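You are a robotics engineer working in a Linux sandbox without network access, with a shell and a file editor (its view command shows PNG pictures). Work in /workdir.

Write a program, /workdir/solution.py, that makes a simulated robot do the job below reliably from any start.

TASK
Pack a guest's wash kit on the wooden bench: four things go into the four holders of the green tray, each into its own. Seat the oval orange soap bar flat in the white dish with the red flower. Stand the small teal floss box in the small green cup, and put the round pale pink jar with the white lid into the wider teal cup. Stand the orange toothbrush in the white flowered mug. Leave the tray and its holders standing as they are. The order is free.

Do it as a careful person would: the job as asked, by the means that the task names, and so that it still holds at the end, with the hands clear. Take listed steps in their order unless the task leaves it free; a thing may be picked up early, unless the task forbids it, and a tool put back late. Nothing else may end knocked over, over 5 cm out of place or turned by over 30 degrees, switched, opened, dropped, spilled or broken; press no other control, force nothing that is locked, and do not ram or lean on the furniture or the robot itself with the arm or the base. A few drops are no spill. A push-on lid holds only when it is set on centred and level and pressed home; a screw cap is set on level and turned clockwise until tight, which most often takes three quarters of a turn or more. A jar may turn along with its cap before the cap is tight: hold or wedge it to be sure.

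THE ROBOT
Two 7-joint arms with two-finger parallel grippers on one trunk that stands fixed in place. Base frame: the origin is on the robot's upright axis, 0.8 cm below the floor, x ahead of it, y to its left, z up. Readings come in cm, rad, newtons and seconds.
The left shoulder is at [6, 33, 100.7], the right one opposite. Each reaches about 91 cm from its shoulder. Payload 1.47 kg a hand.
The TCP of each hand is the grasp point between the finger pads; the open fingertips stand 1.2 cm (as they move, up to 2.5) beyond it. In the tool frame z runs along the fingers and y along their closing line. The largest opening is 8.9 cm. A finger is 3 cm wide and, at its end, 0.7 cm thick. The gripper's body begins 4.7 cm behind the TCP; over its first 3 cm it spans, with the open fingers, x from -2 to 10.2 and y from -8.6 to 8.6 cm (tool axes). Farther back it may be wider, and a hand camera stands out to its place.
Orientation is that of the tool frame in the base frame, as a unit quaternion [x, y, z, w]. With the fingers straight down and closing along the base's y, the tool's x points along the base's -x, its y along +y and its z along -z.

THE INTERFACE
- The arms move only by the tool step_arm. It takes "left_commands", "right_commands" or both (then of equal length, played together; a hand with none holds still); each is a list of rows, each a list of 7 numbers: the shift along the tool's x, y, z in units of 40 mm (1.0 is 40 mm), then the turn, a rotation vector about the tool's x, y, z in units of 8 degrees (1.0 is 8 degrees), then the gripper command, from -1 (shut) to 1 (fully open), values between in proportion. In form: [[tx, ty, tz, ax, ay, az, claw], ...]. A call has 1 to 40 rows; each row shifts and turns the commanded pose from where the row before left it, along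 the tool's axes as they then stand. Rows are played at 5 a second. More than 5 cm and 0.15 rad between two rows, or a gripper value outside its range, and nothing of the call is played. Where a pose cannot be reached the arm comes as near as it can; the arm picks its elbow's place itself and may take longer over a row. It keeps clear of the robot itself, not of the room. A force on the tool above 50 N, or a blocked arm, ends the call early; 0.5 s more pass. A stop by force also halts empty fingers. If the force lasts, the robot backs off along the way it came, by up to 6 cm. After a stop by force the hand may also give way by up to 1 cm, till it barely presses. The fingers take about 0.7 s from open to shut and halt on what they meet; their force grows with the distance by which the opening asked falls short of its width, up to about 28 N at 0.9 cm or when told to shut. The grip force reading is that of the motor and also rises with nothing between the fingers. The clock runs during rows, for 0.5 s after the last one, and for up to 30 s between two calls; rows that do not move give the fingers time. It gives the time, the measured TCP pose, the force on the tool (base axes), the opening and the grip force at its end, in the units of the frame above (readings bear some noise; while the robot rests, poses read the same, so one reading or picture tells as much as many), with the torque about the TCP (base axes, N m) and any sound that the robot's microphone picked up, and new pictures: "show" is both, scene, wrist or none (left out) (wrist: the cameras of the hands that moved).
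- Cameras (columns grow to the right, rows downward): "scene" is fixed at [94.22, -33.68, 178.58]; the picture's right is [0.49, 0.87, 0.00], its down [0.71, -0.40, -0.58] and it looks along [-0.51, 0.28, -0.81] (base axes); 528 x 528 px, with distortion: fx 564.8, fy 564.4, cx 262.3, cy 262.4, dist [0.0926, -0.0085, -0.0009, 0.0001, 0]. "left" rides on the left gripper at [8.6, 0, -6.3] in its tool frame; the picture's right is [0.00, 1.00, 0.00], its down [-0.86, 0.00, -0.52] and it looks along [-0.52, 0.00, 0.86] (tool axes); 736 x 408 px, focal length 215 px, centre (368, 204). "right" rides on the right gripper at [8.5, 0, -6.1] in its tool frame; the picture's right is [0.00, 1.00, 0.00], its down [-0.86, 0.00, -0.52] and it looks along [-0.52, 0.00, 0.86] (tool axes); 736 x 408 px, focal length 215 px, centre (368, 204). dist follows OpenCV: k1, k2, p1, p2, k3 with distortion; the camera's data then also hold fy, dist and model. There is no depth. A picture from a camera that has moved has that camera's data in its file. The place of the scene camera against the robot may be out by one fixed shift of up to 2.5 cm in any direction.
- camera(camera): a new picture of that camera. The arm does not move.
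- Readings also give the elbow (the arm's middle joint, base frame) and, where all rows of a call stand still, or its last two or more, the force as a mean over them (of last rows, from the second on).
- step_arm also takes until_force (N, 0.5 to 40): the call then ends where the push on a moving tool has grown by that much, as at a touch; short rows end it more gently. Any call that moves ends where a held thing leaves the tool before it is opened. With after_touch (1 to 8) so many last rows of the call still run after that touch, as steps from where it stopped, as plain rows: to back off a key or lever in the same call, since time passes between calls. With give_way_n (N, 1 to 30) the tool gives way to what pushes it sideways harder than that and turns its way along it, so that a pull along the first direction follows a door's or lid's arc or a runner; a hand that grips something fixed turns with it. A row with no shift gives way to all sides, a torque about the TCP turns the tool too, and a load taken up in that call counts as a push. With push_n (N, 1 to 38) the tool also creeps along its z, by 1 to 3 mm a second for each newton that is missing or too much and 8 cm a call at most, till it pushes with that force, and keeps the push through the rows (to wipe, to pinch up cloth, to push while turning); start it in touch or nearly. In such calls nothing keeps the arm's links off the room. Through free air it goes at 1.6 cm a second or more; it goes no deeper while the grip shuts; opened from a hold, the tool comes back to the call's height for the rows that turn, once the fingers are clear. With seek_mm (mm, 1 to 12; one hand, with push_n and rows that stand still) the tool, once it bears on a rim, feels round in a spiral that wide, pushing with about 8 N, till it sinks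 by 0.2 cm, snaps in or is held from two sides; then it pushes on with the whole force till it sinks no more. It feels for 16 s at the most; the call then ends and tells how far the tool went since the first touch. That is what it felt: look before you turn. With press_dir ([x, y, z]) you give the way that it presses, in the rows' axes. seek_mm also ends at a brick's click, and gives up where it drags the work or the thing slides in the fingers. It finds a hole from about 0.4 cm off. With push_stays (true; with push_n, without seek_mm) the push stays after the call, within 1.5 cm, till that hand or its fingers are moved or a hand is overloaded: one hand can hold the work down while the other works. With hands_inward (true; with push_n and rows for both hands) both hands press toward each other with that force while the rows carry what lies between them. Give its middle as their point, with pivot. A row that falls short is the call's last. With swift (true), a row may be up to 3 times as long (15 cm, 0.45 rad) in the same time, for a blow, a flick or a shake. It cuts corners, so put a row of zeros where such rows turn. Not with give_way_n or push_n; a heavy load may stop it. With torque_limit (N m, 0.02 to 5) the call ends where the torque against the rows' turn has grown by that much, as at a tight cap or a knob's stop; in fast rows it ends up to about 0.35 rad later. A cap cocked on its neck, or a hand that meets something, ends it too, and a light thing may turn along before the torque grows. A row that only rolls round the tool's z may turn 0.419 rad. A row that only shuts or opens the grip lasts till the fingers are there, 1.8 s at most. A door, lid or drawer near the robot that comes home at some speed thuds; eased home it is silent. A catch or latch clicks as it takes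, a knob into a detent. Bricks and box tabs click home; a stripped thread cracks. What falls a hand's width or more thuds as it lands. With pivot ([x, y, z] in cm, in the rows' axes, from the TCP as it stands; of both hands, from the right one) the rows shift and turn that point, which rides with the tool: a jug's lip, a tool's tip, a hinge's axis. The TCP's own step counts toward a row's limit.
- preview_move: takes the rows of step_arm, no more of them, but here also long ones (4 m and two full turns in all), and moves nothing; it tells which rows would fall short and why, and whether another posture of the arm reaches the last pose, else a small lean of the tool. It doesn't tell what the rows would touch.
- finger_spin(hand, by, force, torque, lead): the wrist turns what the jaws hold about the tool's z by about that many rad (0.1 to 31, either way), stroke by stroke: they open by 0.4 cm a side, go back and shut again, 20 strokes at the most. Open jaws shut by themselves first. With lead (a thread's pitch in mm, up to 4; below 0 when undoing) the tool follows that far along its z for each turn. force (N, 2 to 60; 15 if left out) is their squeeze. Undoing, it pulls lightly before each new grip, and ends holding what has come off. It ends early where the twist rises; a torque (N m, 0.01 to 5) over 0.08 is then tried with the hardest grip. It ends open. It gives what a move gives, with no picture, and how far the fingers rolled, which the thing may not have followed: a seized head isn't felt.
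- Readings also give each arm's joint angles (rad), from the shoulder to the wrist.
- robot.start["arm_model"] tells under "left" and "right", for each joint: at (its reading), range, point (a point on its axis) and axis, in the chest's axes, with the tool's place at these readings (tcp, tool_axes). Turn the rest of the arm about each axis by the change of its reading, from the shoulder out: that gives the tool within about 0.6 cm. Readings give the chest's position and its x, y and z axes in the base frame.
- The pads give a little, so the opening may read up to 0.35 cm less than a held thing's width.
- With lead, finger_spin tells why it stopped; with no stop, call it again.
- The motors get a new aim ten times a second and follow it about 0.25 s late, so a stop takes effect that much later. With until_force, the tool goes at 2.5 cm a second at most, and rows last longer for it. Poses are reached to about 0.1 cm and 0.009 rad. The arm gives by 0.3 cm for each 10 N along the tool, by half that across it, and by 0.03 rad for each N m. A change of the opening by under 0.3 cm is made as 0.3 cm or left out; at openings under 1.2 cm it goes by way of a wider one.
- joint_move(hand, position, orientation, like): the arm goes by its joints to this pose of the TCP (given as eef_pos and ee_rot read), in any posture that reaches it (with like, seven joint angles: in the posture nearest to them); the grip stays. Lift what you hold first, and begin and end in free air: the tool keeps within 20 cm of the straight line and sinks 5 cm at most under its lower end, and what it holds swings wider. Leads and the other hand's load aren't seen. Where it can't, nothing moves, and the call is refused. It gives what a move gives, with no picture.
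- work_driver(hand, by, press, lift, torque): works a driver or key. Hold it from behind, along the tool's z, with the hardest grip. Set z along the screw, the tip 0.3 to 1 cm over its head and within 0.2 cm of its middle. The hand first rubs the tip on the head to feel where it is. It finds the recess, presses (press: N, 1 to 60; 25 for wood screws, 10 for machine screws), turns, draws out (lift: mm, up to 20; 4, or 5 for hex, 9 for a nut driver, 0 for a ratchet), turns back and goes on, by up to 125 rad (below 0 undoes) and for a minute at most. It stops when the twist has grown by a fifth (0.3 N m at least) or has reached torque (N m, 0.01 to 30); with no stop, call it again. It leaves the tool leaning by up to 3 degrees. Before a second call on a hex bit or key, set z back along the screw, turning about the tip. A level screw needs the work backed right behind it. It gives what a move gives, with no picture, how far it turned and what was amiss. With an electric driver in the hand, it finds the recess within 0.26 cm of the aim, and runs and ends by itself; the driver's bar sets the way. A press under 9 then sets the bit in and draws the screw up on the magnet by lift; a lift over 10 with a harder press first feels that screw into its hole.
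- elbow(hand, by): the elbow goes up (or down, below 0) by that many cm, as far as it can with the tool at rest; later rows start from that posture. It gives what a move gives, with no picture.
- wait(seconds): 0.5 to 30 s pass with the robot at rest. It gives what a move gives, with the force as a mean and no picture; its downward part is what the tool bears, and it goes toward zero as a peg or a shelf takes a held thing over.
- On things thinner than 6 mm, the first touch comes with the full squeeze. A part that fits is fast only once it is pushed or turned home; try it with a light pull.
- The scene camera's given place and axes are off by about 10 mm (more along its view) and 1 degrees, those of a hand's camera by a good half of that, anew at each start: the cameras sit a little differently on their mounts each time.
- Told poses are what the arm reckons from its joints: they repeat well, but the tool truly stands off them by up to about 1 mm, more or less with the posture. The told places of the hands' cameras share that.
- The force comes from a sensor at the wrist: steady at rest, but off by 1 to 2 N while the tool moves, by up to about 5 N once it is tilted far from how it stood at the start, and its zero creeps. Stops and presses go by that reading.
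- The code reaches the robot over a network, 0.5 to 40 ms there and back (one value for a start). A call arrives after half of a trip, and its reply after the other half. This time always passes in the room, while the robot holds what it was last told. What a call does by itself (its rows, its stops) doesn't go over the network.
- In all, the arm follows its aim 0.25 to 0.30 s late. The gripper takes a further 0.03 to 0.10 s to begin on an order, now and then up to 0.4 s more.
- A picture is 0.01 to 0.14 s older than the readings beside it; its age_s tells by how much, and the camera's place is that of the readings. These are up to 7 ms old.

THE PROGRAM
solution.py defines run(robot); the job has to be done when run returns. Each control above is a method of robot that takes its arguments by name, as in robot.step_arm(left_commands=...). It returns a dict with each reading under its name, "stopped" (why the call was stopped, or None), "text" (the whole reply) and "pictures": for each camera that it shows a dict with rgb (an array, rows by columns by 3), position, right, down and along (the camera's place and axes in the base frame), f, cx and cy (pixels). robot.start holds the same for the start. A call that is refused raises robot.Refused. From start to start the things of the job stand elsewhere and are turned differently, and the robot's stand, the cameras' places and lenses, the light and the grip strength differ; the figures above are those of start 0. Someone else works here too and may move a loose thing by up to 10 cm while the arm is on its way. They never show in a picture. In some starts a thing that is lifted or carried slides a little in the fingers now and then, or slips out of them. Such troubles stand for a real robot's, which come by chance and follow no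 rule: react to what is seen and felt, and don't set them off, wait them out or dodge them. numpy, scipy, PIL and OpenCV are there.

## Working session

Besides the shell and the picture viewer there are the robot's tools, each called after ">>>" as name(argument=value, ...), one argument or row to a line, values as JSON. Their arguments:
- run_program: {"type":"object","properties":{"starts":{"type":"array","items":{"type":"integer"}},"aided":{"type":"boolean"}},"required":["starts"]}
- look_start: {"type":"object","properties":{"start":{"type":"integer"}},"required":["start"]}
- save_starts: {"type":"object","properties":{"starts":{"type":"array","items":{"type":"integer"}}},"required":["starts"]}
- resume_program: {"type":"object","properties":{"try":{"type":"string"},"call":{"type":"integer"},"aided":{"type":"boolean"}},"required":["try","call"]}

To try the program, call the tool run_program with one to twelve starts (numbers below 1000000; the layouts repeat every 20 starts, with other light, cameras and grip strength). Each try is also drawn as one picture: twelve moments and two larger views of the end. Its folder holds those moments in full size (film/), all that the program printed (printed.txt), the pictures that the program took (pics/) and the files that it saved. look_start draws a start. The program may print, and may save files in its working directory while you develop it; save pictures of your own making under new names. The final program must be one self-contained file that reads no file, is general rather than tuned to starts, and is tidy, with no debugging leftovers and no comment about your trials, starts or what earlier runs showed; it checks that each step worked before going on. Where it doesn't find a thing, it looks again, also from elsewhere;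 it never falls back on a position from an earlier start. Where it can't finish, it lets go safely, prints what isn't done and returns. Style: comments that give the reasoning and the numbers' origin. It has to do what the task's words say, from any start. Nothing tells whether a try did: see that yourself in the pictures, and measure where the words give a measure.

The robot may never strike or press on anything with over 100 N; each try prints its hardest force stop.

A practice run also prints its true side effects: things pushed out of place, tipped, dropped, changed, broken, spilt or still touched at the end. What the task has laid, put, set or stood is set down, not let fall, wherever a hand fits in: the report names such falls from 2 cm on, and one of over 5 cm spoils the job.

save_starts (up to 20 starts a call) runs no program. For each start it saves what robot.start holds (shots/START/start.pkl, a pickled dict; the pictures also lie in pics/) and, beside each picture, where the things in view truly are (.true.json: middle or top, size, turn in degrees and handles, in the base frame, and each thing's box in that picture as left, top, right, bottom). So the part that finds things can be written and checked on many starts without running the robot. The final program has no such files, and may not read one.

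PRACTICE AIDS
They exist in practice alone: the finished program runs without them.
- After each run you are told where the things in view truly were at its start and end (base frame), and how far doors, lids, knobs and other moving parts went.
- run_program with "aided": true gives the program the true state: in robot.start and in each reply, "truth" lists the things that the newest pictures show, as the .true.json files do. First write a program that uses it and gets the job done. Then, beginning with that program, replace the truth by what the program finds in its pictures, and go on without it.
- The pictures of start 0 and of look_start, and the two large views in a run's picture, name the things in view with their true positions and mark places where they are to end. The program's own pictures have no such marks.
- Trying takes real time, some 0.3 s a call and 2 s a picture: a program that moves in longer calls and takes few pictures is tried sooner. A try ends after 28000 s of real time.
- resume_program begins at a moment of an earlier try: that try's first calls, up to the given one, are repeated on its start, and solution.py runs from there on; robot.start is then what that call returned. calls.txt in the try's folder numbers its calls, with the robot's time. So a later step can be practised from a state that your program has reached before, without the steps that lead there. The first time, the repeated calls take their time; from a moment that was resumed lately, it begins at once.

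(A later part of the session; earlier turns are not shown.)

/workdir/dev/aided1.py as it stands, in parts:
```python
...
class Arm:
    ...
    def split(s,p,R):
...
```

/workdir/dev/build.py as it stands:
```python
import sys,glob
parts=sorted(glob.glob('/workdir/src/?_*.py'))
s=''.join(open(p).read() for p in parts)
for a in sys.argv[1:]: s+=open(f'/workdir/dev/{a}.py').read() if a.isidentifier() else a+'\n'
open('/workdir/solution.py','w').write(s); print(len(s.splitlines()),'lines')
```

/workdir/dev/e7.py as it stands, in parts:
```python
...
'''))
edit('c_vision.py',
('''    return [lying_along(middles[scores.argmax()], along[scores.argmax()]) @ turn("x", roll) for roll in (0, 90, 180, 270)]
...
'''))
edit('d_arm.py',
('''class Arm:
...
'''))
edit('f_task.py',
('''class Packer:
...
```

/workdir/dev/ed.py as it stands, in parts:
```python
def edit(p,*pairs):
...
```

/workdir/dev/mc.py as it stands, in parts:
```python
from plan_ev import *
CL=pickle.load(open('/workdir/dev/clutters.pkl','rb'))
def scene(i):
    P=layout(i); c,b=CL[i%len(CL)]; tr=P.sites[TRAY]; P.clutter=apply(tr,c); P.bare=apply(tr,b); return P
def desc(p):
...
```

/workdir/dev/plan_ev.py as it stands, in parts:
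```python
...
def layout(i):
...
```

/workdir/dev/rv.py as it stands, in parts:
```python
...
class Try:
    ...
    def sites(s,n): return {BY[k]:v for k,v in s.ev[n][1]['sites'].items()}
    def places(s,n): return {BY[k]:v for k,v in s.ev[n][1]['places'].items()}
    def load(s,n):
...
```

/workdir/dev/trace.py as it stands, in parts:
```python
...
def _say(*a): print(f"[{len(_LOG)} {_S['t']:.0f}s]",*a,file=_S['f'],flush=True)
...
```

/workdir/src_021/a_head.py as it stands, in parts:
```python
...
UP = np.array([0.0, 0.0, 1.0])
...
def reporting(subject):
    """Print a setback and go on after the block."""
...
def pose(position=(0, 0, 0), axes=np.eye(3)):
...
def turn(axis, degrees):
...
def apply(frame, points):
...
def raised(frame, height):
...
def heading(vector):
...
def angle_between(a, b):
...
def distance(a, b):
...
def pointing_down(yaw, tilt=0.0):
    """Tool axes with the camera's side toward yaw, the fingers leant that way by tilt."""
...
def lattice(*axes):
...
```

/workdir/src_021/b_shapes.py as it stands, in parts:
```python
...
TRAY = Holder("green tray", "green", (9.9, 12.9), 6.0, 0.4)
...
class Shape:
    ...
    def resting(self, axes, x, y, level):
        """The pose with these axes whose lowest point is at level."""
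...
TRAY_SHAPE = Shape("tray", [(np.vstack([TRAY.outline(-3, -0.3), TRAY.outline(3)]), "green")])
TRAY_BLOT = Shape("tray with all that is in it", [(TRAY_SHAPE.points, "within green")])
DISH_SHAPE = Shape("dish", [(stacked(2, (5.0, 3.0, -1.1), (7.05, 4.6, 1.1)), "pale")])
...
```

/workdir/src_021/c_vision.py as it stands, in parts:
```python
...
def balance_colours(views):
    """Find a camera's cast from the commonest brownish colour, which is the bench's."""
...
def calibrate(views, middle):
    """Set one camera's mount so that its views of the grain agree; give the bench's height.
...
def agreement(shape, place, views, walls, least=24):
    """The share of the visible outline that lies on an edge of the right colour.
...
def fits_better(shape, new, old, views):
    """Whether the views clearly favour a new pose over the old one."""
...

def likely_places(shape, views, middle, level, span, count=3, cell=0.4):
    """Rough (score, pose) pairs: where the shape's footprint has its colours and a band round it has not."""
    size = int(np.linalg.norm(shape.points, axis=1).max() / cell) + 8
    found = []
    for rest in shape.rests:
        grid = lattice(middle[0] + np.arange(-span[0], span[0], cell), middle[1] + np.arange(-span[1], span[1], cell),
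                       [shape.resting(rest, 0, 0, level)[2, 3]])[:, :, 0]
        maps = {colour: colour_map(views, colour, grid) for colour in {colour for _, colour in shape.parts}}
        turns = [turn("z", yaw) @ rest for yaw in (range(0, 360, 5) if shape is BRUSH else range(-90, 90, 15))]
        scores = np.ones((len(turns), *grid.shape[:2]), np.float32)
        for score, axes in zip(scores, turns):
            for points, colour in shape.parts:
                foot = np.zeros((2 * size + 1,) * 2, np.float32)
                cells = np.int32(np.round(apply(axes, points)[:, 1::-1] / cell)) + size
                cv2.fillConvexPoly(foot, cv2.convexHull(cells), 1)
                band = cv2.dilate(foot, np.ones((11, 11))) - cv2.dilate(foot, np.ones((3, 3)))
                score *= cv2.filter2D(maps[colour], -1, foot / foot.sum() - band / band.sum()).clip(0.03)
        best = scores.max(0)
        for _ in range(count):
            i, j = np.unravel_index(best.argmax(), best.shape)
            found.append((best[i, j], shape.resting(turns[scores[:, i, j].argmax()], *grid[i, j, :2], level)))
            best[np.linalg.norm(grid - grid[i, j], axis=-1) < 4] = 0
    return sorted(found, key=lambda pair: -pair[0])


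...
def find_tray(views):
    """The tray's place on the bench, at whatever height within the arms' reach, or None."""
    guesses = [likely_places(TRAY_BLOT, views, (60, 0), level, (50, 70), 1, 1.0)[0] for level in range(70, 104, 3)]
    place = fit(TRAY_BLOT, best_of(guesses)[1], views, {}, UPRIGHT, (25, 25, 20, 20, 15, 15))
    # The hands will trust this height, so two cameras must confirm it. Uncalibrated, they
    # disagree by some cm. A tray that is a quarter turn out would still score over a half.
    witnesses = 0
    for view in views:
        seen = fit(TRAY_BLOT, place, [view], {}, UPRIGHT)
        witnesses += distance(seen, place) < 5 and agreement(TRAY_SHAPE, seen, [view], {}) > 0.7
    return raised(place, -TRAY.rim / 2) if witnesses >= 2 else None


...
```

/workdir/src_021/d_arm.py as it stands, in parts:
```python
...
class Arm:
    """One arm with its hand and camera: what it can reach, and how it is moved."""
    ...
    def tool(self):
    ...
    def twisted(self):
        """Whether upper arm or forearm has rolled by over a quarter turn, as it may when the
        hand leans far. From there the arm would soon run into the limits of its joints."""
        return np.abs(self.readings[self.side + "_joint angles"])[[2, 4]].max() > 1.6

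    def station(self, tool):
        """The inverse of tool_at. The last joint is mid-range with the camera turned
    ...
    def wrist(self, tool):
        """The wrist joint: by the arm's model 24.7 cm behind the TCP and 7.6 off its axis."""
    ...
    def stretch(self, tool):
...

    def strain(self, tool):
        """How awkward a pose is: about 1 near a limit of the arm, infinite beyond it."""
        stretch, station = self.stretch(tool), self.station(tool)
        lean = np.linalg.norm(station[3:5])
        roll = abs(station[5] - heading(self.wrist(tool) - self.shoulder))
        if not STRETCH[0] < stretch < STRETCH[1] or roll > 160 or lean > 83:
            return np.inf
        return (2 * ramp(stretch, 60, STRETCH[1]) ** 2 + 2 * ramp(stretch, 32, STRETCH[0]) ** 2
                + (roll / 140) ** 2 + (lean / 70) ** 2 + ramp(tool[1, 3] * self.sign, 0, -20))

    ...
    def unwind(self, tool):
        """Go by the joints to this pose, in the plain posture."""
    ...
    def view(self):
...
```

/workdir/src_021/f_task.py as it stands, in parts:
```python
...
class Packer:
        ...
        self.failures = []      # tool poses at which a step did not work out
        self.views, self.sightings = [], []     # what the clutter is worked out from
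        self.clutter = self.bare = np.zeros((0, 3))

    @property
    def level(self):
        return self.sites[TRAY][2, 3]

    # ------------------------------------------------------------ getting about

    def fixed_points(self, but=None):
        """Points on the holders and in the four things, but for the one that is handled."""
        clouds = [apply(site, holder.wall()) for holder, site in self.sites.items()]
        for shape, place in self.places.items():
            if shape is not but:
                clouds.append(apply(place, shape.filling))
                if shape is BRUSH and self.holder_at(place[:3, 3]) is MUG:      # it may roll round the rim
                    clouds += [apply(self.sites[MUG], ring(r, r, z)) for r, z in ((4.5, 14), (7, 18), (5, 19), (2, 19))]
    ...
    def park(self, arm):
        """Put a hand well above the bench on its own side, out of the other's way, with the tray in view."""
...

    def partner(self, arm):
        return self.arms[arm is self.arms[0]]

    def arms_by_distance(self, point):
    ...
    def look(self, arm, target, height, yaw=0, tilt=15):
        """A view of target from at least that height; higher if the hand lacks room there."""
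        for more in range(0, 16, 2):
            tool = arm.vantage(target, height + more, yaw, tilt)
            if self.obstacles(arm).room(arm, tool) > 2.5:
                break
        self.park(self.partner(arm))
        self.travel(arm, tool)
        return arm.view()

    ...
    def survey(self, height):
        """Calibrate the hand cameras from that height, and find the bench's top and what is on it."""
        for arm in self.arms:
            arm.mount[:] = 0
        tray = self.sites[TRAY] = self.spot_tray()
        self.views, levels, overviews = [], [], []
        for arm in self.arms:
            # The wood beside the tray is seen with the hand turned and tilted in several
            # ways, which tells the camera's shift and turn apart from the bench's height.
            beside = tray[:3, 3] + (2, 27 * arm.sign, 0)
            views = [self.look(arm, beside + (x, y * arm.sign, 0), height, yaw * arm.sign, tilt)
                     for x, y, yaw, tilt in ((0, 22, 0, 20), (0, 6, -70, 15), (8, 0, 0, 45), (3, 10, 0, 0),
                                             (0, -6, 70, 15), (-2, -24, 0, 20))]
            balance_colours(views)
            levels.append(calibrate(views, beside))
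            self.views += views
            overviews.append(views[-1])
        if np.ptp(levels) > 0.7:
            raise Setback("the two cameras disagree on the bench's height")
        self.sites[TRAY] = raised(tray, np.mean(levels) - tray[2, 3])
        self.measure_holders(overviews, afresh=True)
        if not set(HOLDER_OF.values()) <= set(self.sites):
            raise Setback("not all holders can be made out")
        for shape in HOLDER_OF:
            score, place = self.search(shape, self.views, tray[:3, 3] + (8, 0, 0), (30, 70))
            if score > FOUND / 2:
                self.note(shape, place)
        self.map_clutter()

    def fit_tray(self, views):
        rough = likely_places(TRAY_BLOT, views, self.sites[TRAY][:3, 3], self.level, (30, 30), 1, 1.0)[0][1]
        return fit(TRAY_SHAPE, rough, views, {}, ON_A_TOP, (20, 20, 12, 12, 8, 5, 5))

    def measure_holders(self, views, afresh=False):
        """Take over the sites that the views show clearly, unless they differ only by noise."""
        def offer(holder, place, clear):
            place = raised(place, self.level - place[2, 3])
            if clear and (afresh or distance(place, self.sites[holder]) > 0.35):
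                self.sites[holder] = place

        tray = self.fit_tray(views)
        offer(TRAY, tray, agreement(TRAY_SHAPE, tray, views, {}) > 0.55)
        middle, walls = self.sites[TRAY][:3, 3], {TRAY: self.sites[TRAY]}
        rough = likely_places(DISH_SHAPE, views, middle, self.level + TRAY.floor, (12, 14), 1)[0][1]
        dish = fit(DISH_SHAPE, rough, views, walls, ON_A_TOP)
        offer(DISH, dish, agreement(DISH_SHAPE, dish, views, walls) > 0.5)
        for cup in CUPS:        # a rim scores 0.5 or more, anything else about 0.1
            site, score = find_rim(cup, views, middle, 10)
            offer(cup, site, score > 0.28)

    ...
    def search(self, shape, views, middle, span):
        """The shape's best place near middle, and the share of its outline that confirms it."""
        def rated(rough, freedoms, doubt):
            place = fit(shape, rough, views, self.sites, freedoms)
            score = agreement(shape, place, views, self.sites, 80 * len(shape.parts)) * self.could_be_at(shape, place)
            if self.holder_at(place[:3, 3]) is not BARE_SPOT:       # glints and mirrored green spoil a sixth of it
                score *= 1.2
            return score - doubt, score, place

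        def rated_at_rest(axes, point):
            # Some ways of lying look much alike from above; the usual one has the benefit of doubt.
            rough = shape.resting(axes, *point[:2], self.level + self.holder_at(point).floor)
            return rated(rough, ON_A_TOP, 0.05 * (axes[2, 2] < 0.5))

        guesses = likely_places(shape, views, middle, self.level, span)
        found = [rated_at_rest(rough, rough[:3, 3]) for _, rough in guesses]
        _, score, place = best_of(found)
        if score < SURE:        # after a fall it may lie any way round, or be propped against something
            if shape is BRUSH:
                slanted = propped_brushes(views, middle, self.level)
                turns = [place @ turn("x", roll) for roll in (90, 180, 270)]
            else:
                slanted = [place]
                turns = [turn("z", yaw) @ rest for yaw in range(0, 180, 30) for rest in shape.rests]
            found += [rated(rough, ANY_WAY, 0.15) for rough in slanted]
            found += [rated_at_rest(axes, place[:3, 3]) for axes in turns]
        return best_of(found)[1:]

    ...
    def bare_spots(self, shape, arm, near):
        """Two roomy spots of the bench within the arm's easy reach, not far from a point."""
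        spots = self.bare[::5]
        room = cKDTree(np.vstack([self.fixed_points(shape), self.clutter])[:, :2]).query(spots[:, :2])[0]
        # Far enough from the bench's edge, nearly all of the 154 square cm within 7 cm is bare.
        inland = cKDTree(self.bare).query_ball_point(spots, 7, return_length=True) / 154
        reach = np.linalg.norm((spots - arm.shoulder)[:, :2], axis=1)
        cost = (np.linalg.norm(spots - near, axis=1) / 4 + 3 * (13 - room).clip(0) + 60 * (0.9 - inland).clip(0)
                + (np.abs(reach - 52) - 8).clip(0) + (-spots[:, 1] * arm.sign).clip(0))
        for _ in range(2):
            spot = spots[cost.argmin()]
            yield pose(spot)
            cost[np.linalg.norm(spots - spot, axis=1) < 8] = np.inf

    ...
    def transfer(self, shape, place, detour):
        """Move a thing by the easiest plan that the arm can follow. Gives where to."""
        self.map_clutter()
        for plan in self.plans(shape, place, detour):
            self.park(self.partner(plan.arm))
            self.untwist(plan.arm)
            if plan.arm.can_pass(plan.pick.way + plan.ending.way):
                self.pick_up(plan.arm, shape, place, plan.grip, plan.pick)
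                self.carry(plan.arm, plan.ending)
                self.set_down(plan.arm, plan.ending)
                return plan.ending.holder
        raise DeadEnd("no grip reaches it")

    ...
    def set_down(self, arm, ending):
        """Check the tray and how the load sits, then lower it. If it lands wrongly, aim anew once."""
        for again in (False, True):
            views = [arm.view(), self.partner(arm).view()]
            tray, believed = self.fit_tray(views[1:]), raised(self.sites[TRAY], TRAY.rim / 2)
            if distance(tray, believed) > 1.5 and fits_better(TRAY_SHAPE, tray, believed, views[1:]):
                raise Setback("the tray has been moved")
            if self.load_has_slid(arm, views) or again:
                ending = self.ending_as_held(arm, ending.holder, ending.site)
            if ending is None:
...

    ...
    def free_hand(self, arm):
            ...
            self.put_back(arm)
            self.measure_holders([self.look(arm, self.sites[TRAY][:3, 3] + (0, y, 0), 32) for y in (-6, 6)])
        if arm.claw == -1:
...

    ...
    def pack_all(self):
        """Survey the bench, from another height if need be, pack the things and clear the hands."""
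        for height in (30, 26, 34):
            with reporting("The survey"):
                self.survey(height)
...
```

```bash
cd /workdir/dev && python stands.py; cat plan_ev.py; cat trace.py; cat rv.py; cat sm.py
```

```text
6 (68, 6, -3): 10x [6, 1006, 2006, 2066, 2086, 2166, 6006, 7006, 41026, 81006]; (44, 52, 42): 9x [406, 2026, 2046, 2106, 2126, 2146, 3006, 5006, 80006]
14 (56, 12, 3): 9x ; (66, 12, 3): 5x 
200
from ev import *
import json
class Fake:
    class Refused(Exception): pass
    def __init__(s,st): s.start=st
    def preview_move(s,**k): return {'text':''}
def layout(i):
    T={}
    for c in ('scene','left','right'):
        for t in json.load(open(f'/workdir/shots/{i}/pics/000_{c}.true.json'))['things']:
            if 'centre' in t and not (t['name']=='toothbrush' and (t['size'][0]<10 or t['centre'][1]>25)): T[t['name']]=t
    P=Packer(Fake(pickle.load(open(f'/workdir/shots/{i}/start.pkl','rb'))))
    J=T['lip balm jar']; z=J['foot_top_z'][0]; tray=pose([*J['centre'][:2],z])@turn('z',J['yaw']+90)@pose([6.1,-23,0])
    P.sites={TRAY:tray,GREEN_CUP:tray@pose([-5.45,-7.5,0]),TEAL_CUP:tray@pose([5.4,6,0]),MUG:tray@pose([4.5,-7.5,0]),DISH:tray@pose([-4.5,5,0])@turn('z',90)}
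    P.places={sh:sh.resting(turn('z',T[NAMES[sh]]['yaw']),*T[NAMES[sh]]['centre'][:2],z) for sh in HOLDER_OF}
    return P
def desc(p,holder,site):
    if p is None: return 'NONE'
    a=p.arm; o=f'{a.side[0]} {p.cost:.1f} w{p.grip.width:.1f}'
    for t in (p.source@p.grip.tool,site@p.seat.home@p.grip.tool):
        s=a.station(t); o+=f' ({s[5]-heading(t[:3,3]-a.shoulder):.0f},{np.degrees(np.arcsin(t[2,0])):.0f},{a.stretch(t):.0f})'
    return o
if __name__=='__main__':
  for i in range(20):
    P=layout(i); o=f'{i}'; t=time.time()
    for sh,h in HOLDER_OF.items():
        p=plan_transfer(P.arms,sh,P.places[sh],h,P.sites[h],Obstacles(P.fixed_points(sh),P.level),Obstacles(P.clutter,P.level))
        o+=' | '+desc(p,h,P.sites[h])
        if p: P.places[sh]=P.sites[h]@p.seat.home
    print(o,f'{time.time()-t:.0f}s')


# ================= dev tracing =================
import sys, pickle, time, traceback
_NAMES={SOAP:'honey soap bar',FLOSS:'dental floss box',JAR:'lip balm jar',BRUSH:'toothbrush',GREEN_CUP:'dosing cup',TEAL_CUP:'mixing cup',MUG:'flowered tooth mug',DISH:'flowered soap dish',TRAY:'peg tray'}
_LOG=[]; _T={}; _EV=[]; _S={'t':0}
def _say(*a): print(f"[{len(_LOG)} {_S['t']:.0f}s]",*a,file=_S['f'],flush=True)
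def _note(r):
    for t in r.get('truth') or []:
        if isinstance(t,dict) and 'centre' in t and 'size' in t:
            if t['name']=='toothbrush' and abs(max(t['size'])-18.9)>0.35 and t['centre'][1]>20: continue
            if t['name']=='toothbrush' and (t['centre'][1]>25 or t['centre'][0]>88): continue
            _T[t['name']]=t
class _Robot:
    def __init__(s,r): s.r=r; s.start=r.start; s.Refused=r.Refused; _note(r.start)
    def __getattr__(s,n):
        def f(**k):
            try: r=getattr(s.r,n)(**k)
            except s.Refused as e: _LOG.append((n,k,{})); _say('REFUSED',n,e); raise
            q=dict(r); q['pictures']={c:{a:b for a,b in p.items() if a!='rgb'} for c,p in r['pictures'].items()}
            _LOG.append((n,k,q)); _note(r); _S['t']=r.get('time_s',_S['t'])
            if r['stopped'] and 'as much as was asked' not in r['stopped']: _say('stop:',r['stopped'][:90])
            if n=='preview_move' and 'every row' not in r['text']: _say('preview:',r['text'][:170])
            return r
        return f
def _err(k,X):
    t=_T.get(_NAMES[k])
    if X is None: return 'None'
    return f"{X[:3,3]}"+(f" err {X[:3,3]-t['centre']} dyaw {(heading(X[:3,0])-t['yaw']+90)%180-90:.0f} tilt {t['tilt']}" if t else '')
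def _wrap(cls,name,post):
    f=getattr(cls,name)
    def g(*a,**k):
        r=f(*a,**k); post(r,*a); return r
    setattr(cls,name,g)
def _state(P): return dict(sites={h.name:p for h,p in P.sites.items()},places={h.name:p for h,p in P.places.items()},mounts={a.side:(a.mount.copy(),a.cast.copy()) for a in P.arms},loads={a.side:a.load and (a.load[0].name,a.load[1]) for a in P.arms})
_wrap(Packer,'__init__',lambda r,P,*a:_S.update(P=P))
_wrap(Arm,'view',lambda r,a,*x:_EV.append((len(_LOG),a.side,_state(_S['P']))))
def _holders(r,P,*a):
    o=' '.join(f"{h.name.split()[-1]} {(p[:2,3]-_T[_NAMES[h]]['centre'][:2] if _T else p[:2,3]).round(1)}" for h,p in P.sites.items())
    if o!=_S.get('h'): _S['h']=o; _say('holders',o)
_wrap(Packer,'measure_holders',_holders)
_wrap(Packer,'search',lambda r,P,sh,*a:_say('search',sh.name,f'{r[0]:.2f}',_err(sh,r[1])))
_fs=find_seated
def find_seated(sh,*a):
    r=_fs(sh,*a); _say('seated',sh.name,f'{r[0]:.2f}',_err(sh,r[1])); return r
_co=fits_better
def fits_better(sh,f,b,V):
    w={}; r=_co(sh,f,b,V); k=BRUSH if sh is STEM else sh
    if sh is not TRAY_SHAPE: _say('load belief' if len(V)>1 else 'stays',f'{agreement(sh,b,V,w):.2f}',_err(k,b),'fit',f'{agreement(sh,f,V,w):.2f}',_err(k,f),f'turned {angle_between(b[:3,0],f[:3,0]):.0f} {angle_between(b[:3,2],f[:3,2]):.0f}','TAKEN' if r else '')
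    return r
_conf=Packer.confirm
def _confirm(P,arm,sh,place,*lee):
    global agreement
    ag=agreement
    def spy(s,X,*a):
        r=ag(s,X,*a); _say('confirm',sh.name,f'{r:.2f} shift {distance(X,place):.2f}',_err(sh,X)); return r
    agreement=spy
    try: return _conf(P,arm,sh,place,*lee)
    finally: agreement=ag
Packer.confirm=_confirm
_pick=Packer.pick_up
def _pick_up(P,m,shape,place,grip,pick):
    t=pick.way[1]; _say('plan',shape.name,f'{m.side} {pick.cost:.1f} w{grip.width:.1f} ({m.station(t)[5]-heading(t[:3,3]-m.shoulder):.0f},{np.degrees(np.arcsin(t[2,0])):.0f},{m.stretch(t):.0f})')
    _pick(P,m,shape,place,grip,pick); _say('picked',m.opening,m.readings[m.side+'_finger_force'])
Packer.pick_up=_pick_up
def _lowered(r,P,m,e):
    t=e.way[1]; _say('lowered',r,e.holder.name,t[:2,3],f'({m.station(t)[5]-heading(t[:3,3]-m.shoulder):.0f},{np.degrees(np.arcsin(t[2,0])):.0f},{m.stretch(t):.0f}) short {_S["felt"][2,3]-t[2,3]:.2f}')
_wrap(Packer,'lower',_lowered)
_wrap(Arm,'feel',lambda r,a,*x:_S.update(felt=a.tool))
def _inhand(r,a,*x):
    t=a.load and _T.get(_NAMES[a.load[0]])
    if t:
        d=apply(inverse(a.tool),t['centre'])-a.load[1][:3,3]; X=a.tool@a.load[1]
        tilt=90-angle_between(X[:3,0],UP) if a.load[0] is BRUSH else angle_between(X[:3,2],UP)
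        if np.linalg.norm(d)>0.55 or (abs(abs(tilt)-t['tilt'])>4 and not (a.load[0] is BRUSH and t['tilt']>85)): _say('SLID',a.load[0].name,d,'tilt',t['tilt'],f'vs {tilt:.0f} w',a.opening)
_wrap(Arm,'play',_inhand)
_run=run
def run(robot):
    np.set_printoptions(precision=2,suppress=True)
    _S['f']=open('out.txt','w'); so=sys.stdout; sys.stdout=_S['f']
    try: _run(_Robot(robot))
    except Exception: traceback.print_exc(file=_S['f']); print('CRASH',file=so)
    finally:
        sys.stdout=so; _say('end'); _S['f'].close()
        pickle.dump(({k:v for k,v in robot.start.items() if k!='pictures'},_LOG,_EV),open('log.pkl','wb'))
from ev import *
import json
BY={k.name:k for k in NAMES}
class Try:
    def __init__(s,run,st):
        s.dir=f'/workdir/runs/{int(run):03d}_start{st}'; s.start,s.L,s.EV=pickle.load(open(s.dir+'/log.pkl','rb')); s.ev={n:(side,S) for n,side,S in s.EV}; s.tag=f'{run}/{st}'
        s.files=dict(zip([i+1 for i,l in enumerate(s.L) if l[2].get('pictures')],[f for f in sorted(glob.glob(s.dir+'/pics/*.png'),key=lambda f:int(f.split('/')[-1].split('_')[0])) if '/000_' not in f]))
        s.mounts=s.EV[-1][2]['mounts']
    def reading(s,n):
        for _,_,r in s.L[:n][::-1]:
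            if 'time_s' in r: return r
        return s.start
    def view(s,n):
        side,p=list(s.L[n-1][2]['pictures'].items())[0]; p=dict(p); p['rgb']=cv2.imread(s.files[n])[...,::-1]; r=s.reading(n)
        return View(p,*s.mounts[side],tool(r,side),r[side+'_gripper_width'])
    def sites(s,n): return {BY[k]:v for k,v in s.ev[n][1]['sites'].items()}
    def places(s,n): return {BY[k]:v for k,v in s.ev[n][1]['places'].items()}
    def load(s,n):
        side,S=s.ev[n]; l=S['loads'][side]; return l and (BY[l[0]],l[1])
    def truth(s,n,k):
        for _,_,r in s.L[:n][::-1]:
            for t in r.get('truth') or []:
                if t['name']==NAMES[k] and 'centre' in t and not (k is BRUSH and (t['centre'][1]>25 or t['centre'][0]>88)): return t
    def marks(s,word):
        return [(int(l[1:].split()[0]),l) for l in open(s.dir+'/out.txt') if l.startswith('[') and word in l]
    def before(s,n,k=1): return [m for m in s.ev if m<=n][-k:]
def label(im,t): cv2.putText(im,str(t),(3,14),0,.45,(0,255,255),1,cv2.LINE_AA); return im
# summary of runs: true outcome from the log, and events
from rv import *
def verdict(T):
    n=len(T.L); o=[]
    if not T.truth(n,TRAY): return '?'
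    z0=T.truth(30,TRAY)['centre'][2]-3
    for sh,h in HOLDER_OF.items():
        t,c=T.truth(n,sh),T.truth(n,h); d=np.array(t['centre'])-c['centre']; z=t['centre'][2]-z0; tilt=t['tilt']
        ok={JAR:abs(z-2.8)<.5 and tilt<12,SOAP:abs(z-2.5)<.4 and min(tilt,180-tilt)<10,FLOSS:abs(z-3.35)<.4 and tilt<15,BRUSH:abs(z-10)<.7}[sh] and np.hypot(*d[:2])<2.3 and c['tilt']<3
        if not ok: o.append(f'{sh.name} d {d[:2].round(1)} z {z:.1f} tilt {tilt}')
    return '; '.join(o) or 'OK'
if __name__=='__main__':
    for d in sorted(glob.glob(f'/workdir/runs/{int(sys.argv[1]):03d}_start*')):
        st=d.split('start')[-1]; T=Try(sys.argv[1],st); print('==',st,verdict(T),len(T.L),'calls'); last=None; k=0
        for l in open(d+'/out.txt'):
            if any(w in l for w in ('SLID','The ','TAKEN','stop:','REFUSED','Error','preview:','DROP','lowered False','lowered True bench')) or ('Not ' in l and '[]' not in l):
                key=l.split(']',1)[-1][:12] if l[0]=='[' else l
                if key!=last and k<int(sys.argv[2] if len(sys.argv)>2 else 10): print('  ',l.rstrip()[:200 if 'TAKEN' in l else 120]); k+=1
                last=key
```

```bash
cd /workdir/dev && cat ev.py | head -20; cat > t9.py <<'E'
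from rv import *
H=[]
for d in sorted(glob.glob('/workdir/shots/*')):
    s=pickle.load(open(d+'/start.pkl','rb')); H.append([*s['left_eef_pos'],*s['right_eef_pos']])
H=np.array(H); print(H.min(0),H.max(0))
class F: pass
D=[]
for d in sorted(glob.glob('/workdir/runs/0[12]*/log.pkl'))[-40:]:
    s,L=pickle.load(open(d,'rb'))[:2]; f=F(); f.start=s
    for side in ('left','right'):
        a=Arm(f,side)
        for l in L:
            if 'time_s' in l[2]:
                a.readings=l[2]; j=np.degrees(l[2][side+'_joint angles']); D.append([j[6]*a.sign-(a.station(a.tool)[5]-heading(a.wrist(a.tool)-a.shoulder)),a.twisted])
D=np.array(D); print(len(D),np.percentile(np.abs(D[D[:,1]==0,0]),[50,90,99,100]),np.abs(D[:,0]).max())
E
python t9.py
```

```text
import sys,time; sys.path.insert(0,'/workdir/dev')
from lg import *
for f in sorted(glob.glob('/workdir/src/?_*.py')): exec(compile(open(f).read(),f,'exec'))
def tool(r,side): return pose(r[side+'_eef_pos'],Rotation.from_quat(r[side+'_ee_rot']).as_matrix())
def views(run,st,side,m=None):
    m=np.zeros(6) if m is None else m; c=np.zeros(2)
    V=[View(p[2],m,c,tool(p[3],side),p[3][side+'_gripper_width']) for p in pics(run,st) if p[1]==side]
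    balance_colours(V[:6]); return V
def crop(v,shape,X,size=260,pad=1.6,cls=None):
    uv=v.project(apply(X,shape.points)); c=(uv.min(0)+uv.max(0))/2; s=size/(np.ptp(uv,axis=0).max()*pad)
    A=np.array([[s,0,size/2-s*c[0]],[0,s,size/2-s*c[1]]])
    src=v.rgb[...,::-1] if cls is None else cv2.cvtColor(np.uint8(255*v.match(cls,lattice(np.arange(v.rgb.shape[1]),np.arange(v.rgb.shape[0])).transpose(1,0,2)))&v.open,cv2.COLOR_GRAY2BGR)
    im=cv2.warpAffine(src,A,(size,size),flags=cv2.INTER_CUBIC)
    for pts,_ in shape.parts:
        h=cv2.convexHull(np.int32(16*(v.project(apply(X,pts))*s+A[:,2]))); cv2.polylines(im,[h],True,(255,0,255),1,cv2.LINE_AA,4)
    return im
NAMES={SOAP:'honey soap bar',FLOSS:'dental floss box',JAR:'lip balm jar',BRUSH:'toothbrush',GREEN_CUP:'dosing cup',TEAL_CUP:'mixing cup',MUG:'flowered tooth mug',DISH:'flowered soap dish',TRAY:'peg tray'}
if __name__=='__main__':
  ims=[]
  for st in (2,6,9,10,13,16):
[ 25.27   6.76 114.07  26.94 -65.71 111.81] [ 39.52  48.65 126.35  47.44   5.05 126.01]
12658 [  7.49  33.26  93.25 104.6 ] 172.74277508217173
```

```bash
cd /workdir/dev && cat > t9.py <<'E'
from rv import *
class F: pass
for d in sorted(glob.glob('/workdir/shots/*'),key=lambda d:int(d.split('/')[-1])%20):
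    s=pickle.load(open(d+'/start.pkl','rb')); f=F(); f.start=s
    for side in ('left','right'):
        a=Arm(f,side); j=np.degrees(s[side+'_joint angles']); r=a.station(a.tool)[5]-heading(a.wrist(a.tool)-a.shoulder)
        if abs(j[6]*a.sign-r)>90 or abs(r)>168 or a.tool[2,3]<113 or a.tool[1,3]*a.sign<3: print(d.split('/')[-1],side,a.tool[:3,3].round(),j.round(),round(r),'WOUND' if abs(j[6]*a.sign-r)>90 else '')
E
python t9.py
```

```text
2126 right [ 34. -40. 118.] [  67.  -52.  -37.  107.  -32.  115. -153.] -166 WOUND
2106 right [ 34. -40. 119.] [  82.  -60.  -36.  103.  -38.  124. -142.] -166 WOUND
3006 left [ 31.  34. 125.] [  98.  -55.  -29.   91.  -34.  135. -126.] 177 WOUND
3006 right [ 34. -40. 117.] [  76.  -58.  -37.  107.  -36.  119. -146.] -166 WOUND
80006 right [ 32.   5. 122.] [  61.    5.   -5.   68.    0.  107. -124.] 124 
5006 left [ 31.  35. 117.] [-56. -48.  25. 116.  19. 109. 147.] 176 
5006 right [ 34. -40. 117.] [  75.  -58.  -37.  107.  -36.  119. -146.] -166 WOUND
2026 right [ 34. -40. 122.] [  82.  -54.  -36.   94.  -36.  127. -145.] -165 WOUND
2046 right [ 45. -43. 113.] [-58. -18.  35. 105.  10.  90. 156.] -166 
406 right [ 34. -40. 124.] [  69.  -44.  -37.   92.  -30.  122. -156.] -166 WOUND
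2146 right [ 34. -40. 121.] [  84.  -58.  -36.   99.  -38.  127. -142.] -166 WOUND
11 right [ 38. -57. 112.] [-48. -14.   9. 107.   2.  87. 141.] -143 
6013 right [ 39. -56. 112.] [-50. -14.  13. 106.   3.  88. 142.] -145 
5014 right [ 46. -66. 112.] [-32.   9.  -9.  80.   1.  91. 140.] -141 
14 right [ 46. -65. 113.] [-28.  10. -13.  80.   2.  91. 140.] -141 
3014 right [ 46. -66. 112.] [-38.   9.  -1.  80.   0.  91. 141.] -141 
1014 right [ 46. -66. 112.] [-32.   9.  -8.  81.   1.  90. 140.] -141 
```

```bash
cd /workdir/dev && cat > e1.py <<'E'
from ed import edit
edit('c_vision.py',
('def likely_places(shape, views, middle, level, span, count=3, cell=0.4):\n    """Rough (score, pose) pairs: where the shape\'s footprint has its colours and a band round it has not."""',
 'def likely_places(shape, views, area, span, count=3, cell=0.4):\n    """Rough (score, pose) pairs: where the shape\'s footprint has its colours and a band round it has not.\n\n    The shape rests on the xy plane of the pose area, within span of its origin.\n    """'),
('''        grid = lattice(middle[0] + np.arange(-span[0], span[0], cell), middle[1] + np.arange(-span[1], span[1], cell),
                       [shape.resting(rest, 0, 0, level)[2, 3]])[:, :, 0]
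''','''        height = shape.resting(rest, 0, 0, 0)[2, 3]
        grid = apply(area, lattice(*(np.arange(-half, half, cell) for half in span), [height])[:, :, 0])
'''),
('''            found.append((best[i, j], shape.resting(turns[scores[:, i, j].argmax()], *grid[i, j, :2], level)))
''','''            found.append((best[i, j], pose(grid[i, j], (area @ turns[scores[:, i, j].argmax()])[:3, :3])))
'''),
('likely_places(TRAY_BLOT, views, (60, 0), level, (50, 70), 1, 1.0)[0] for level in range(70, 104, 3)]',
 'likely_places(TRAY_BLOT, views, pose((60, 0, z)), (50, 70), 1, 1.0)[0] for z in range(70, 104, 3)]'),
)
edit('d_arm.py',
('''        """Whether upper arm or forearm has rolled by over a quarter turn, as it may when the
        hand leans far. From there the arm would soon run into the limits of its joints."""
        return np.abs(self.readings[self.side + "_joint angles"])[[2, 4]].max() > 1.6
''','''        """Whether upper arm or forearm has rolled by over a quarter turn, or the hand past half
        a turn. From there the arm would soon run into the limits of its joints."""
        upper_arm, forearm, hand = np.degrees(self.readings[self.side + "_joint angles"])[[2, 4, 6]]
        return max(abs(upper_arm), abs(forearm)) > 90 or abs(hand * self.sign - self.roll(self.tool)) > 180
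'''),
('''    def strain(self, tool):''','''    def roll(self, tool):
        """What the last joint has to turn by in the plain posture; the right arm's counts the other way."""
        return self.station(tool)[5] - heading(self.wrist(tool) - self.shoulder)

    def strain(self, tool):'''),
('''        stretch, station = self.stretch(tool), self.station(tool)
        lean = np.linalg.norm(station[3:5])
        roll = abs(station[5] - heading(self.wrist(tool) - self.shoulder))
''','''        stretch, roll, lean = self.stretch(tool), abs(self.roll(tool)), angle_between(-UP, tool[:3, 2])
'''),
)
edit('f_task.py',
('''    # ------------------------------------------------------------ getting about
''','''    def on_bench(self, point):
        """The pose on the bench under a point. Like the tray's, its x axis leads away from the front edge."""
        return pose((*point[:2], self.level), self.sites[TRAY][:3, :3])

    # ------------------------------------------------------------ getting about
'''),
('''    def partner(self, arm):
        return self.arms[arm is self.arms[0]]
''','''    def make_way(self, arm):
        for other in self.arms:
            if other is not arm:
                self.park(other)
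'''),
('        self.park(self.partner(arm))\n','        self.make_way(arm)\n'),
('self.park(self.partner(plan.arm))','self.make_way(plan.arm)'),
('        self.views, levels, overviews = [], [], []\n','            self.views += views\n',
'''        # Where the robot stands askew, one arm works alone. A hand that leans by 20 degrees reaches 81 cm.
        reaches = {arm: np.linalg.norm(tray[:3, 3] - arm.shoulder) for arm in self.arms}
        self.arms = [arm for arm in self.arms if reaches[arm] <= max(81, min(reaches.values()))]
        self.views, levels, overviews = [], [], []
        for arm, side in ((self.arms[0], 1), (self.arms[-1], -1)):
            # The wood beside the tray is seen with the hand turned and tilted in several
            # ways, which tells the camera's shift and turn apart from the bench's height.
            beside = tray @ pose((2, 27 * side, 0))
            views = [self.look(arm, apply(beside, (x, y * side, 0)), height, yaw * side, tilt)
                     for x, y, yaw, tilt in ((0, 22, 0, 20), (0, 6, -70, 15), (8, 0, 0, 45), (3, 10, 0, 0),
                                             (0, -6, 70, 15), (-2, -24, 0, 20))]
            balance_colours(views)
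            levels.append(calibrate(views, beside[:3, 3]))
'''),
('"the two cameras disagree on the bench\'s height"','"the bench\'s height differs between the two sides of the tray"'),
('tray[:3, 3] + (8, 0, 0), (30, 70))','apply(tray, (8, 0, 0)), (30, 70))'),
('likely_places(TRAY_BLOT, views, self.sites[TRAY][:3, 3], self.level, (30, 30), 1, 1.0)','likely_places(TRAY_BLOT, views, self.sites[TRAY], (30, 30), 1, 1.0)'),
('likely_places(DISH_SHAPE, views, middle, self.level + TRAY.floor, (12, 14), 1)','likely_places(DISH_SHAPE, views, raised(self.sites[TRAY], TRAY.floor), (12, 14), 1)'),
('likely_places(shape, views, middle, self.level, span)','likely_places(shape, views, self.on_bench(middle), span)'),
('yield pose(spot)','yield self.on_bench(spot)'),
('''            views = [arm.view(), self.partner(arm).view()]
            tray, believed = self.fit_tray(views[1:]), raised(self.sites[TRAY], TRAY.rim / 2)
            if distance(tray, believed) > 1.5 and fits_better(TRAY_SHAPE, tray, believed, views[1:]):
''','''            views = [arm.view()] + [other.view() for other in self.arms if other is not arm]
            tray, believed = self.fit_tray(views[-1:]), raised(self.sites[TRAY], TRAY.rim / 2)
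            if distance(tray, believed) > 1.5 and fits_better(TRAY_SHAPE, tray, believed, views[-1:]):
'''),
('self.sites[TRAY][:3, 3] + (0, y, 0), 32)','apply(self.sites[TRAY], (0, y, 0)), 32)'),
('''        for height in (30, 26, 34):
''','''        for arm in self.arms:
            with reporting(f"The {arm.side} hand"):
                if arm.twisted:
                    arm.unwind(pose(arm.tool[:3, 3]) @ pointing_down(0, 30))
        for height in (30, 26, 34):
'''),
)
E
python e1.py && cd .. && python dev/build.py trace && cd dev && python t4.py 2>&1 | tail -20
```

```text
1700 lines
2042 no truth [70.72  6.55 83.59] 1.3709063110457027
3011 [-2.17  3.03  3.06 -0.73]
6009 [ 2.25 -0.41 -3.07  0.09]
013/125 [ 1.4  -0.2  -2.53  1.11]
202 [0.79 0.65 0.98 0.78] [2.37 3.03 3.07 3.85] 58.83346176147461
```

```bash
cd /workdir/dev && python - <<'E'
import json
for st in (406,3006,6):
  for c in ('scene','left','right'):
    for t in json.load(open(f'/workdir/shots/{st}/pics/000_{c}.true.json'))['things']:
        if 'brush' in t['name']: print(st,c,t)
E
```

```text
406 scene {'name': 'toothbrush', 'centre': [65.0, 32.8, 87.3], 'size': [18.9, 1.2, 1.6], 'yaw': 57.0, 'tilt': 0, 'foot_top_z': [86.5, 88.1], 'box': [306, 319, 366, 367]}
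406 left {'name': 'toothbrush', 'centre': [65.0, 32.8, 87.3], 'size': [18.9, 1.2, 1.6], 'yaw': 57.0, 'tilt': 0, 'foot_top_z': [86.5, 88.1], 'box': [272, 234, 343, 270]}
406 right {'name': 'toothbrush', 'centre': [65.0, 32.8, 87.3], 'size': [18.9, 1.2, 1.6], 'yaw': 57.0, 'tilt': 0, 'foot_top_z': [86.5, 88.1], 'box': [621, 232, 664, 265]}
3006 scene {'name': 'toothbrush', 'centre': [65.0, 32.8, 87.4], 'size': [18.9, 1.2, 1.6], 'yaw': 57.0, 'tilt': 0, 'foot_top_z': [86.6, 88.2], 'box': [295, 323, 358, 360]}
3006 left {'name': 'toothbrush', 'centre': [65.0, 32.8, 87.4], 'size': [18.9, 1.2, 1.6], 'yaw': 57.0, 'tilt': 0, 'foot_top_z': [86.6, 88.2], 'box': [336, 239, 395, 270]}
3006 right {'name': 'toothbrush', 'centre': [65.0, 32.8, 87.4], 'size': [18.9, 1.2, 1.6], 'yaw': 57.0, 'tilt': 0, 'foot_top_z': [86.6, 88.2], 'box': [647, 249, 692, 285]}
6 scene {'name': 'toothbrush', 'centre': [69.2, -22.8, 85.9], 'size': [18.9, 1.2, 1.6], 'yaw': 12.0, 'tilt': 0, 'foot_top_z': [85.1, 86.7], 'box': [190, 238, 282, 246]}
6 left {'name': 'toothbrush', 'centre': [69.2, -22.8, 85.9], 'size': [18.9, 1.2, 1.6], 'yaw': 12.0, 'tilt': 0, 'foot_top_z': [85.1, 86.7], 'box': [211, 224, 244, 267]}
6 right {'name': 'toothbrush', 'centre': [69.2, -22.8, 85.9], 'size': [18.9, 1.2, 1.6], 'yaw': 12.0, 'tilt': 0, 'foot_top_z': [85.1, 86.7], 'box': [328, 223, 350, 276]}
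```

```bash
cd /workdir/dev && python - <<'E'
import re
s=open('trace.py').read()
a=s.index("            if t['name']=='toothbrush' and abs"); b=s.index("            _T[t['name']]=t")
s=s[:a]+"            q=apply(turn('z',-45*_S['askew']),t['centre'])\n            if t['name']=='toothbrush' and (q[1]>25 or q[0]>88 or (q[1]>20 and abs(max(t['size'])-18.9)>0.35)): continue\n"+s[b:]
s=s.replace("s.Refused=r.Refused; _note","s.Refused=r.Refused; _S['askew']=r.start['left_eef_pos'][1]>25 or r.start['pictures']['scene']['position'][1]>0 and r.start['right_eef_pos'][1]>0; _S['askew']=any(t['name']=='peg tray' and t['centre'][1]>30 for t in r.start.get('truth') or []); _note")
s=s.replace("    if sh is not TRAY_SHAPE: _say('load","    if sh is TRAY_SHAPE: _say('tray check',f'{agreement(sh,b,V,w):.2f} {agreement(sh,f,V,w):.2f} {distance(f,b):.1f}')\n    if sh is not TRAY_SHAPE: _say('load")
s=s.replace("_fs=find_seated","_ca=calibrate\ndef calibrate(V,m):\n    r=_ca(V,m); _say('calibrated',V[0].mount*[1,1,1,57,57,57],f'level {r:.2f}',_T and _T['peg tray']['foot_top_z'][0]); return r\n_fs=find_seated")
open('trace.py','w').write(s)
s=open('rv.py').read()
s=s.replace("(t['centre'][1]>25 or t['centre'][0]>88)","(apply(s.undo,t['centre'])[:2]>(88,25)).any()")
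s=s.replace("        s.mounts=s.EV","        s.undo=turn('z',-45*any(t['name']=='peg tray' and t['centre'][1]>30 for t in s.start.get('truth') or []))\n        s.mounts=s.EV")
open('rv.py','w').write(s)
s=open('mc.py').read()
s=s.replace("P=layout(i); c,b","P=layout(i); A=turn('z',float(os.environ.get('ASKEW',0))); P.sites={k:A@v for k,v in P.sites.items()}; P.places={k:A@v for k,v in P.places.items()}; P.arms=[a for a in P.arms if np.linalg.norm(P.sites[TRAY][:3,3]-a.shoulder)<=81]; c,b").replace("from plan_ev import *","from plan_ev import *\nimport os")
s=s.replace("o=f'{i}'","o=f'{i} {len(P.arms)}arms'")
open('mc.py','w').write(s)
E
cd .. && python dev/build.py trace && cd dev && (ASKEW=45 python mc.py plain > /tmp/a.txt & python mc.py plain > /tmp/b.txt; wait; cat /tmp/a.txt; cut -c1-10 /tmp/b.txt | tr '\n' ' '; grep -c NONE /tmp/b.txt)
```

```text
1704 lines
0 1arms | l 4.3 w5.2 (6,-8,28) (-11,-8,41) | l 4.6 w6.4 (33,0,26) (27,0,27) | l 2.7 w1.8 (1,0,55) (0,0,34) | l 5.4 w0.8 (-83,15,58) (-54,-57,56) 1s
1 1arms | l 4.5 w5.2 (6,-8,26) (-18,-8,37) | l 6.3 w6.4 (-56,0,25) (19,0,23) | l 7.0 w1.8 (-156,-8,47) (-48,-8,31) | l 5.5 w0.8 (94,15,58) (-28,-57,56) 1s
2 1arms | l 3.0 w5.2 (2,0,32) (-5,0,45) | l 3.4 w6.4 (-28,0,39) (14,0,33) | l 3.1 w1.8 (81,0,56) (-14,0,38) | l 7.5 w0.8 (-65,8,63) (-49,80,33) 1s
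3 1arms | l 3.6 w5.2 (0,0,26) (-1,0,39) | l 3.8 w6.4 (36,0,45) (20,0,28) | l 2.9 w1.8 (61,0,53) (-6,0,34) | l 5.1 w0.8 (34,15,45) (-60,-57,55) 1s
4 2arms | l 5.3 w5.2 (36,-8,24) (-8,-8,38) | l 4.8 w6.4 (-19,0,30) (31,0,24) | l 2.8 w1.8 (-18,0,36) (4,0,32) | l 5.1 w0.8 (-20,8,38) (-52,-64,56) 1s
5 1arms | l 4.3 w5.2 (-3,-8,27) (-15,-8,39) | l 4.7 w6.4 (-57,0,35) (22,0,25) | l 2.8 w1.8 (31,0,53) (-3,0,31) | Fl 12.4 w1.1 (-72,30,61) (66,30,51) 2s
6 1arms | l 3.5 w5.2 (1,0,27) (-2,0,40) | l 5.7 w6.4 (-17,8,47) (19,8,25) | l 3.0 w1.8 (64,0,58) (-8,0,35) | l 8.7 w0.8 (-126,-8,53) (-61,-80,57) 3s
7 1arms | l 4.3 w5.2 (7,-8,28) (-19,-8,38) | l 5.5 w6.4 (-57,0,37) (17,0,24) | l 3.2 w1.8 (88,0,44) (-5,0,30) | l 5.0 w0.8 (-7,15,36) (-45,-57,54) 1s
8 1arms | l 4.8 w5.2 (-2,-8,25) (-13,-8,38) | l 5.8 w6.4 (66,0,43) (26,0,23) | l 2.9 w1.8 (-46,0,38) (2,0,31) | l 5.6 w0.8 (62,-15,52) (65,57,33) 1s
9 1arms | l 5.3 w5.2 (-6,-8,24) (-14,-8,36) | Fl 5.9 w6.4 (-158,0,43) (-1,0,46) | l 3.0 w1.8 (-11,0,43) (2,0,28) | l 5.0 w0.8 (-21,15,45) (-24,-57,56) 2s
10 2arms | r 6.9 w5.2 (-2,15,60) (15,15,60) | Fl 5.3 w4.0 (-49,0,24) (3,0,43) | r 3.8 w1.8 (51,0,44) (21,0,51) | r 8.4 w0.8 (-159,-8,60) (100,-80,58) 5s
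11 1arms | l 3.8 w5.2 (-7,0,26) (-6,0,37) | l 4.4 w6.4 (-38,0,38) (14,0,25) | l 3.2 w1.8 (-89,0,57) (-10,0,31) | l 6.3 w0.8 (34,-8,56) (-62,64,32) 1s
12 1arms | l 3.9 w5.2 (6,0,25) (-6,0,36) | l 4.6 w6.4 (-31,0,48) (14,0,24) | l 3.0 w1.8 (-51,0,42) (-9,0,30) | l 6.8 w0.8 (48,8,61) (72,80,34) 1s
13 1arms | l 5.4 w5.2 (5,-8,23) (-15,-8,34) | l 8.0 w3.9 (-20,15,32) (115,15,23) | l 3.4 w1.8 (-59,0,44) (3,0,27) | l 5.6 w0.8 (-20,-15,47) (-68,57,31) 1s
14 2arms | l 6.0 w5.2 (-0,-15,24) (-14,-15,35) | Fl 4.2 w4.0 (63,0,33) (-7,0,47) | l 3.6 w1.8 (-8,0,50) (7,0,26) | l 10.8 w0.8 (-87,0,42) (-52,-72,48) 5s
15 1arms | l 3.6 w5.2 (6,0,26) (2,0,40) | l 3.7 w6.4 (39,0,45) (24,0,29) | l 2.8 w1.8 (-44,0,53) (-4,0,36) | l 7.5 w0.8 (74,8,62) (-56,80,32) 1s
16 1arms | l 4.7 w5.2 (32,-8,26) (-11,-8,39) | l 4.7 w6.4 (53,0,30) (27,0,25) | l 3.1 w1.8 (-1,0,38) (1,0,32) | l 5.0 w0.8 (10,15,49) (-54,-57,54) 1s
17 1arms | l 3.6 w5.2 (1,0,27) (-1,0,39) | l 4.0 w6.4 (71,0,37) (20,0,28) | l 4.0 w1.8 (-62,0,55) (-7,0,34) | l 5.0 w0.8 (-1,15,34) (-60,-57,55) 1s
18 1arms | l 4.7 w5.2 (-2,-8,25) (-14,-8,38) | l 6.1 w6.4 (7,0,24) (24,0,23) | l 3.4 w1.8 (73,0,61) (-1,0,30) | l 5.0 w0.8 (22,15,60) (-41,-57,56) 1s
19 1arms | l 3.7 w5.2 (-4,0,26) (-4,0,37) | l 4.4 w6.4 (-76,0,40) (17,0,26) | l 2.8 w1.8 (22,0,38) (-8,0,32) | Fl 12.6 w1.1 (72,30,62) (54,30,45) 2s
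[]
0 2arms |  1 2arms |  2 2arms |  3 2arms |  4 2arms |  5 2arms |  6 2arms |  7 2arms |  8 2arms |  9 2arms |  10 2arms | 11 2arms | 12 2arms | 13 2arms | 14 2arms | 15 2arms | 16 2arms | 17 2arms | 18 2arms | 19 2arms | [] 0
```

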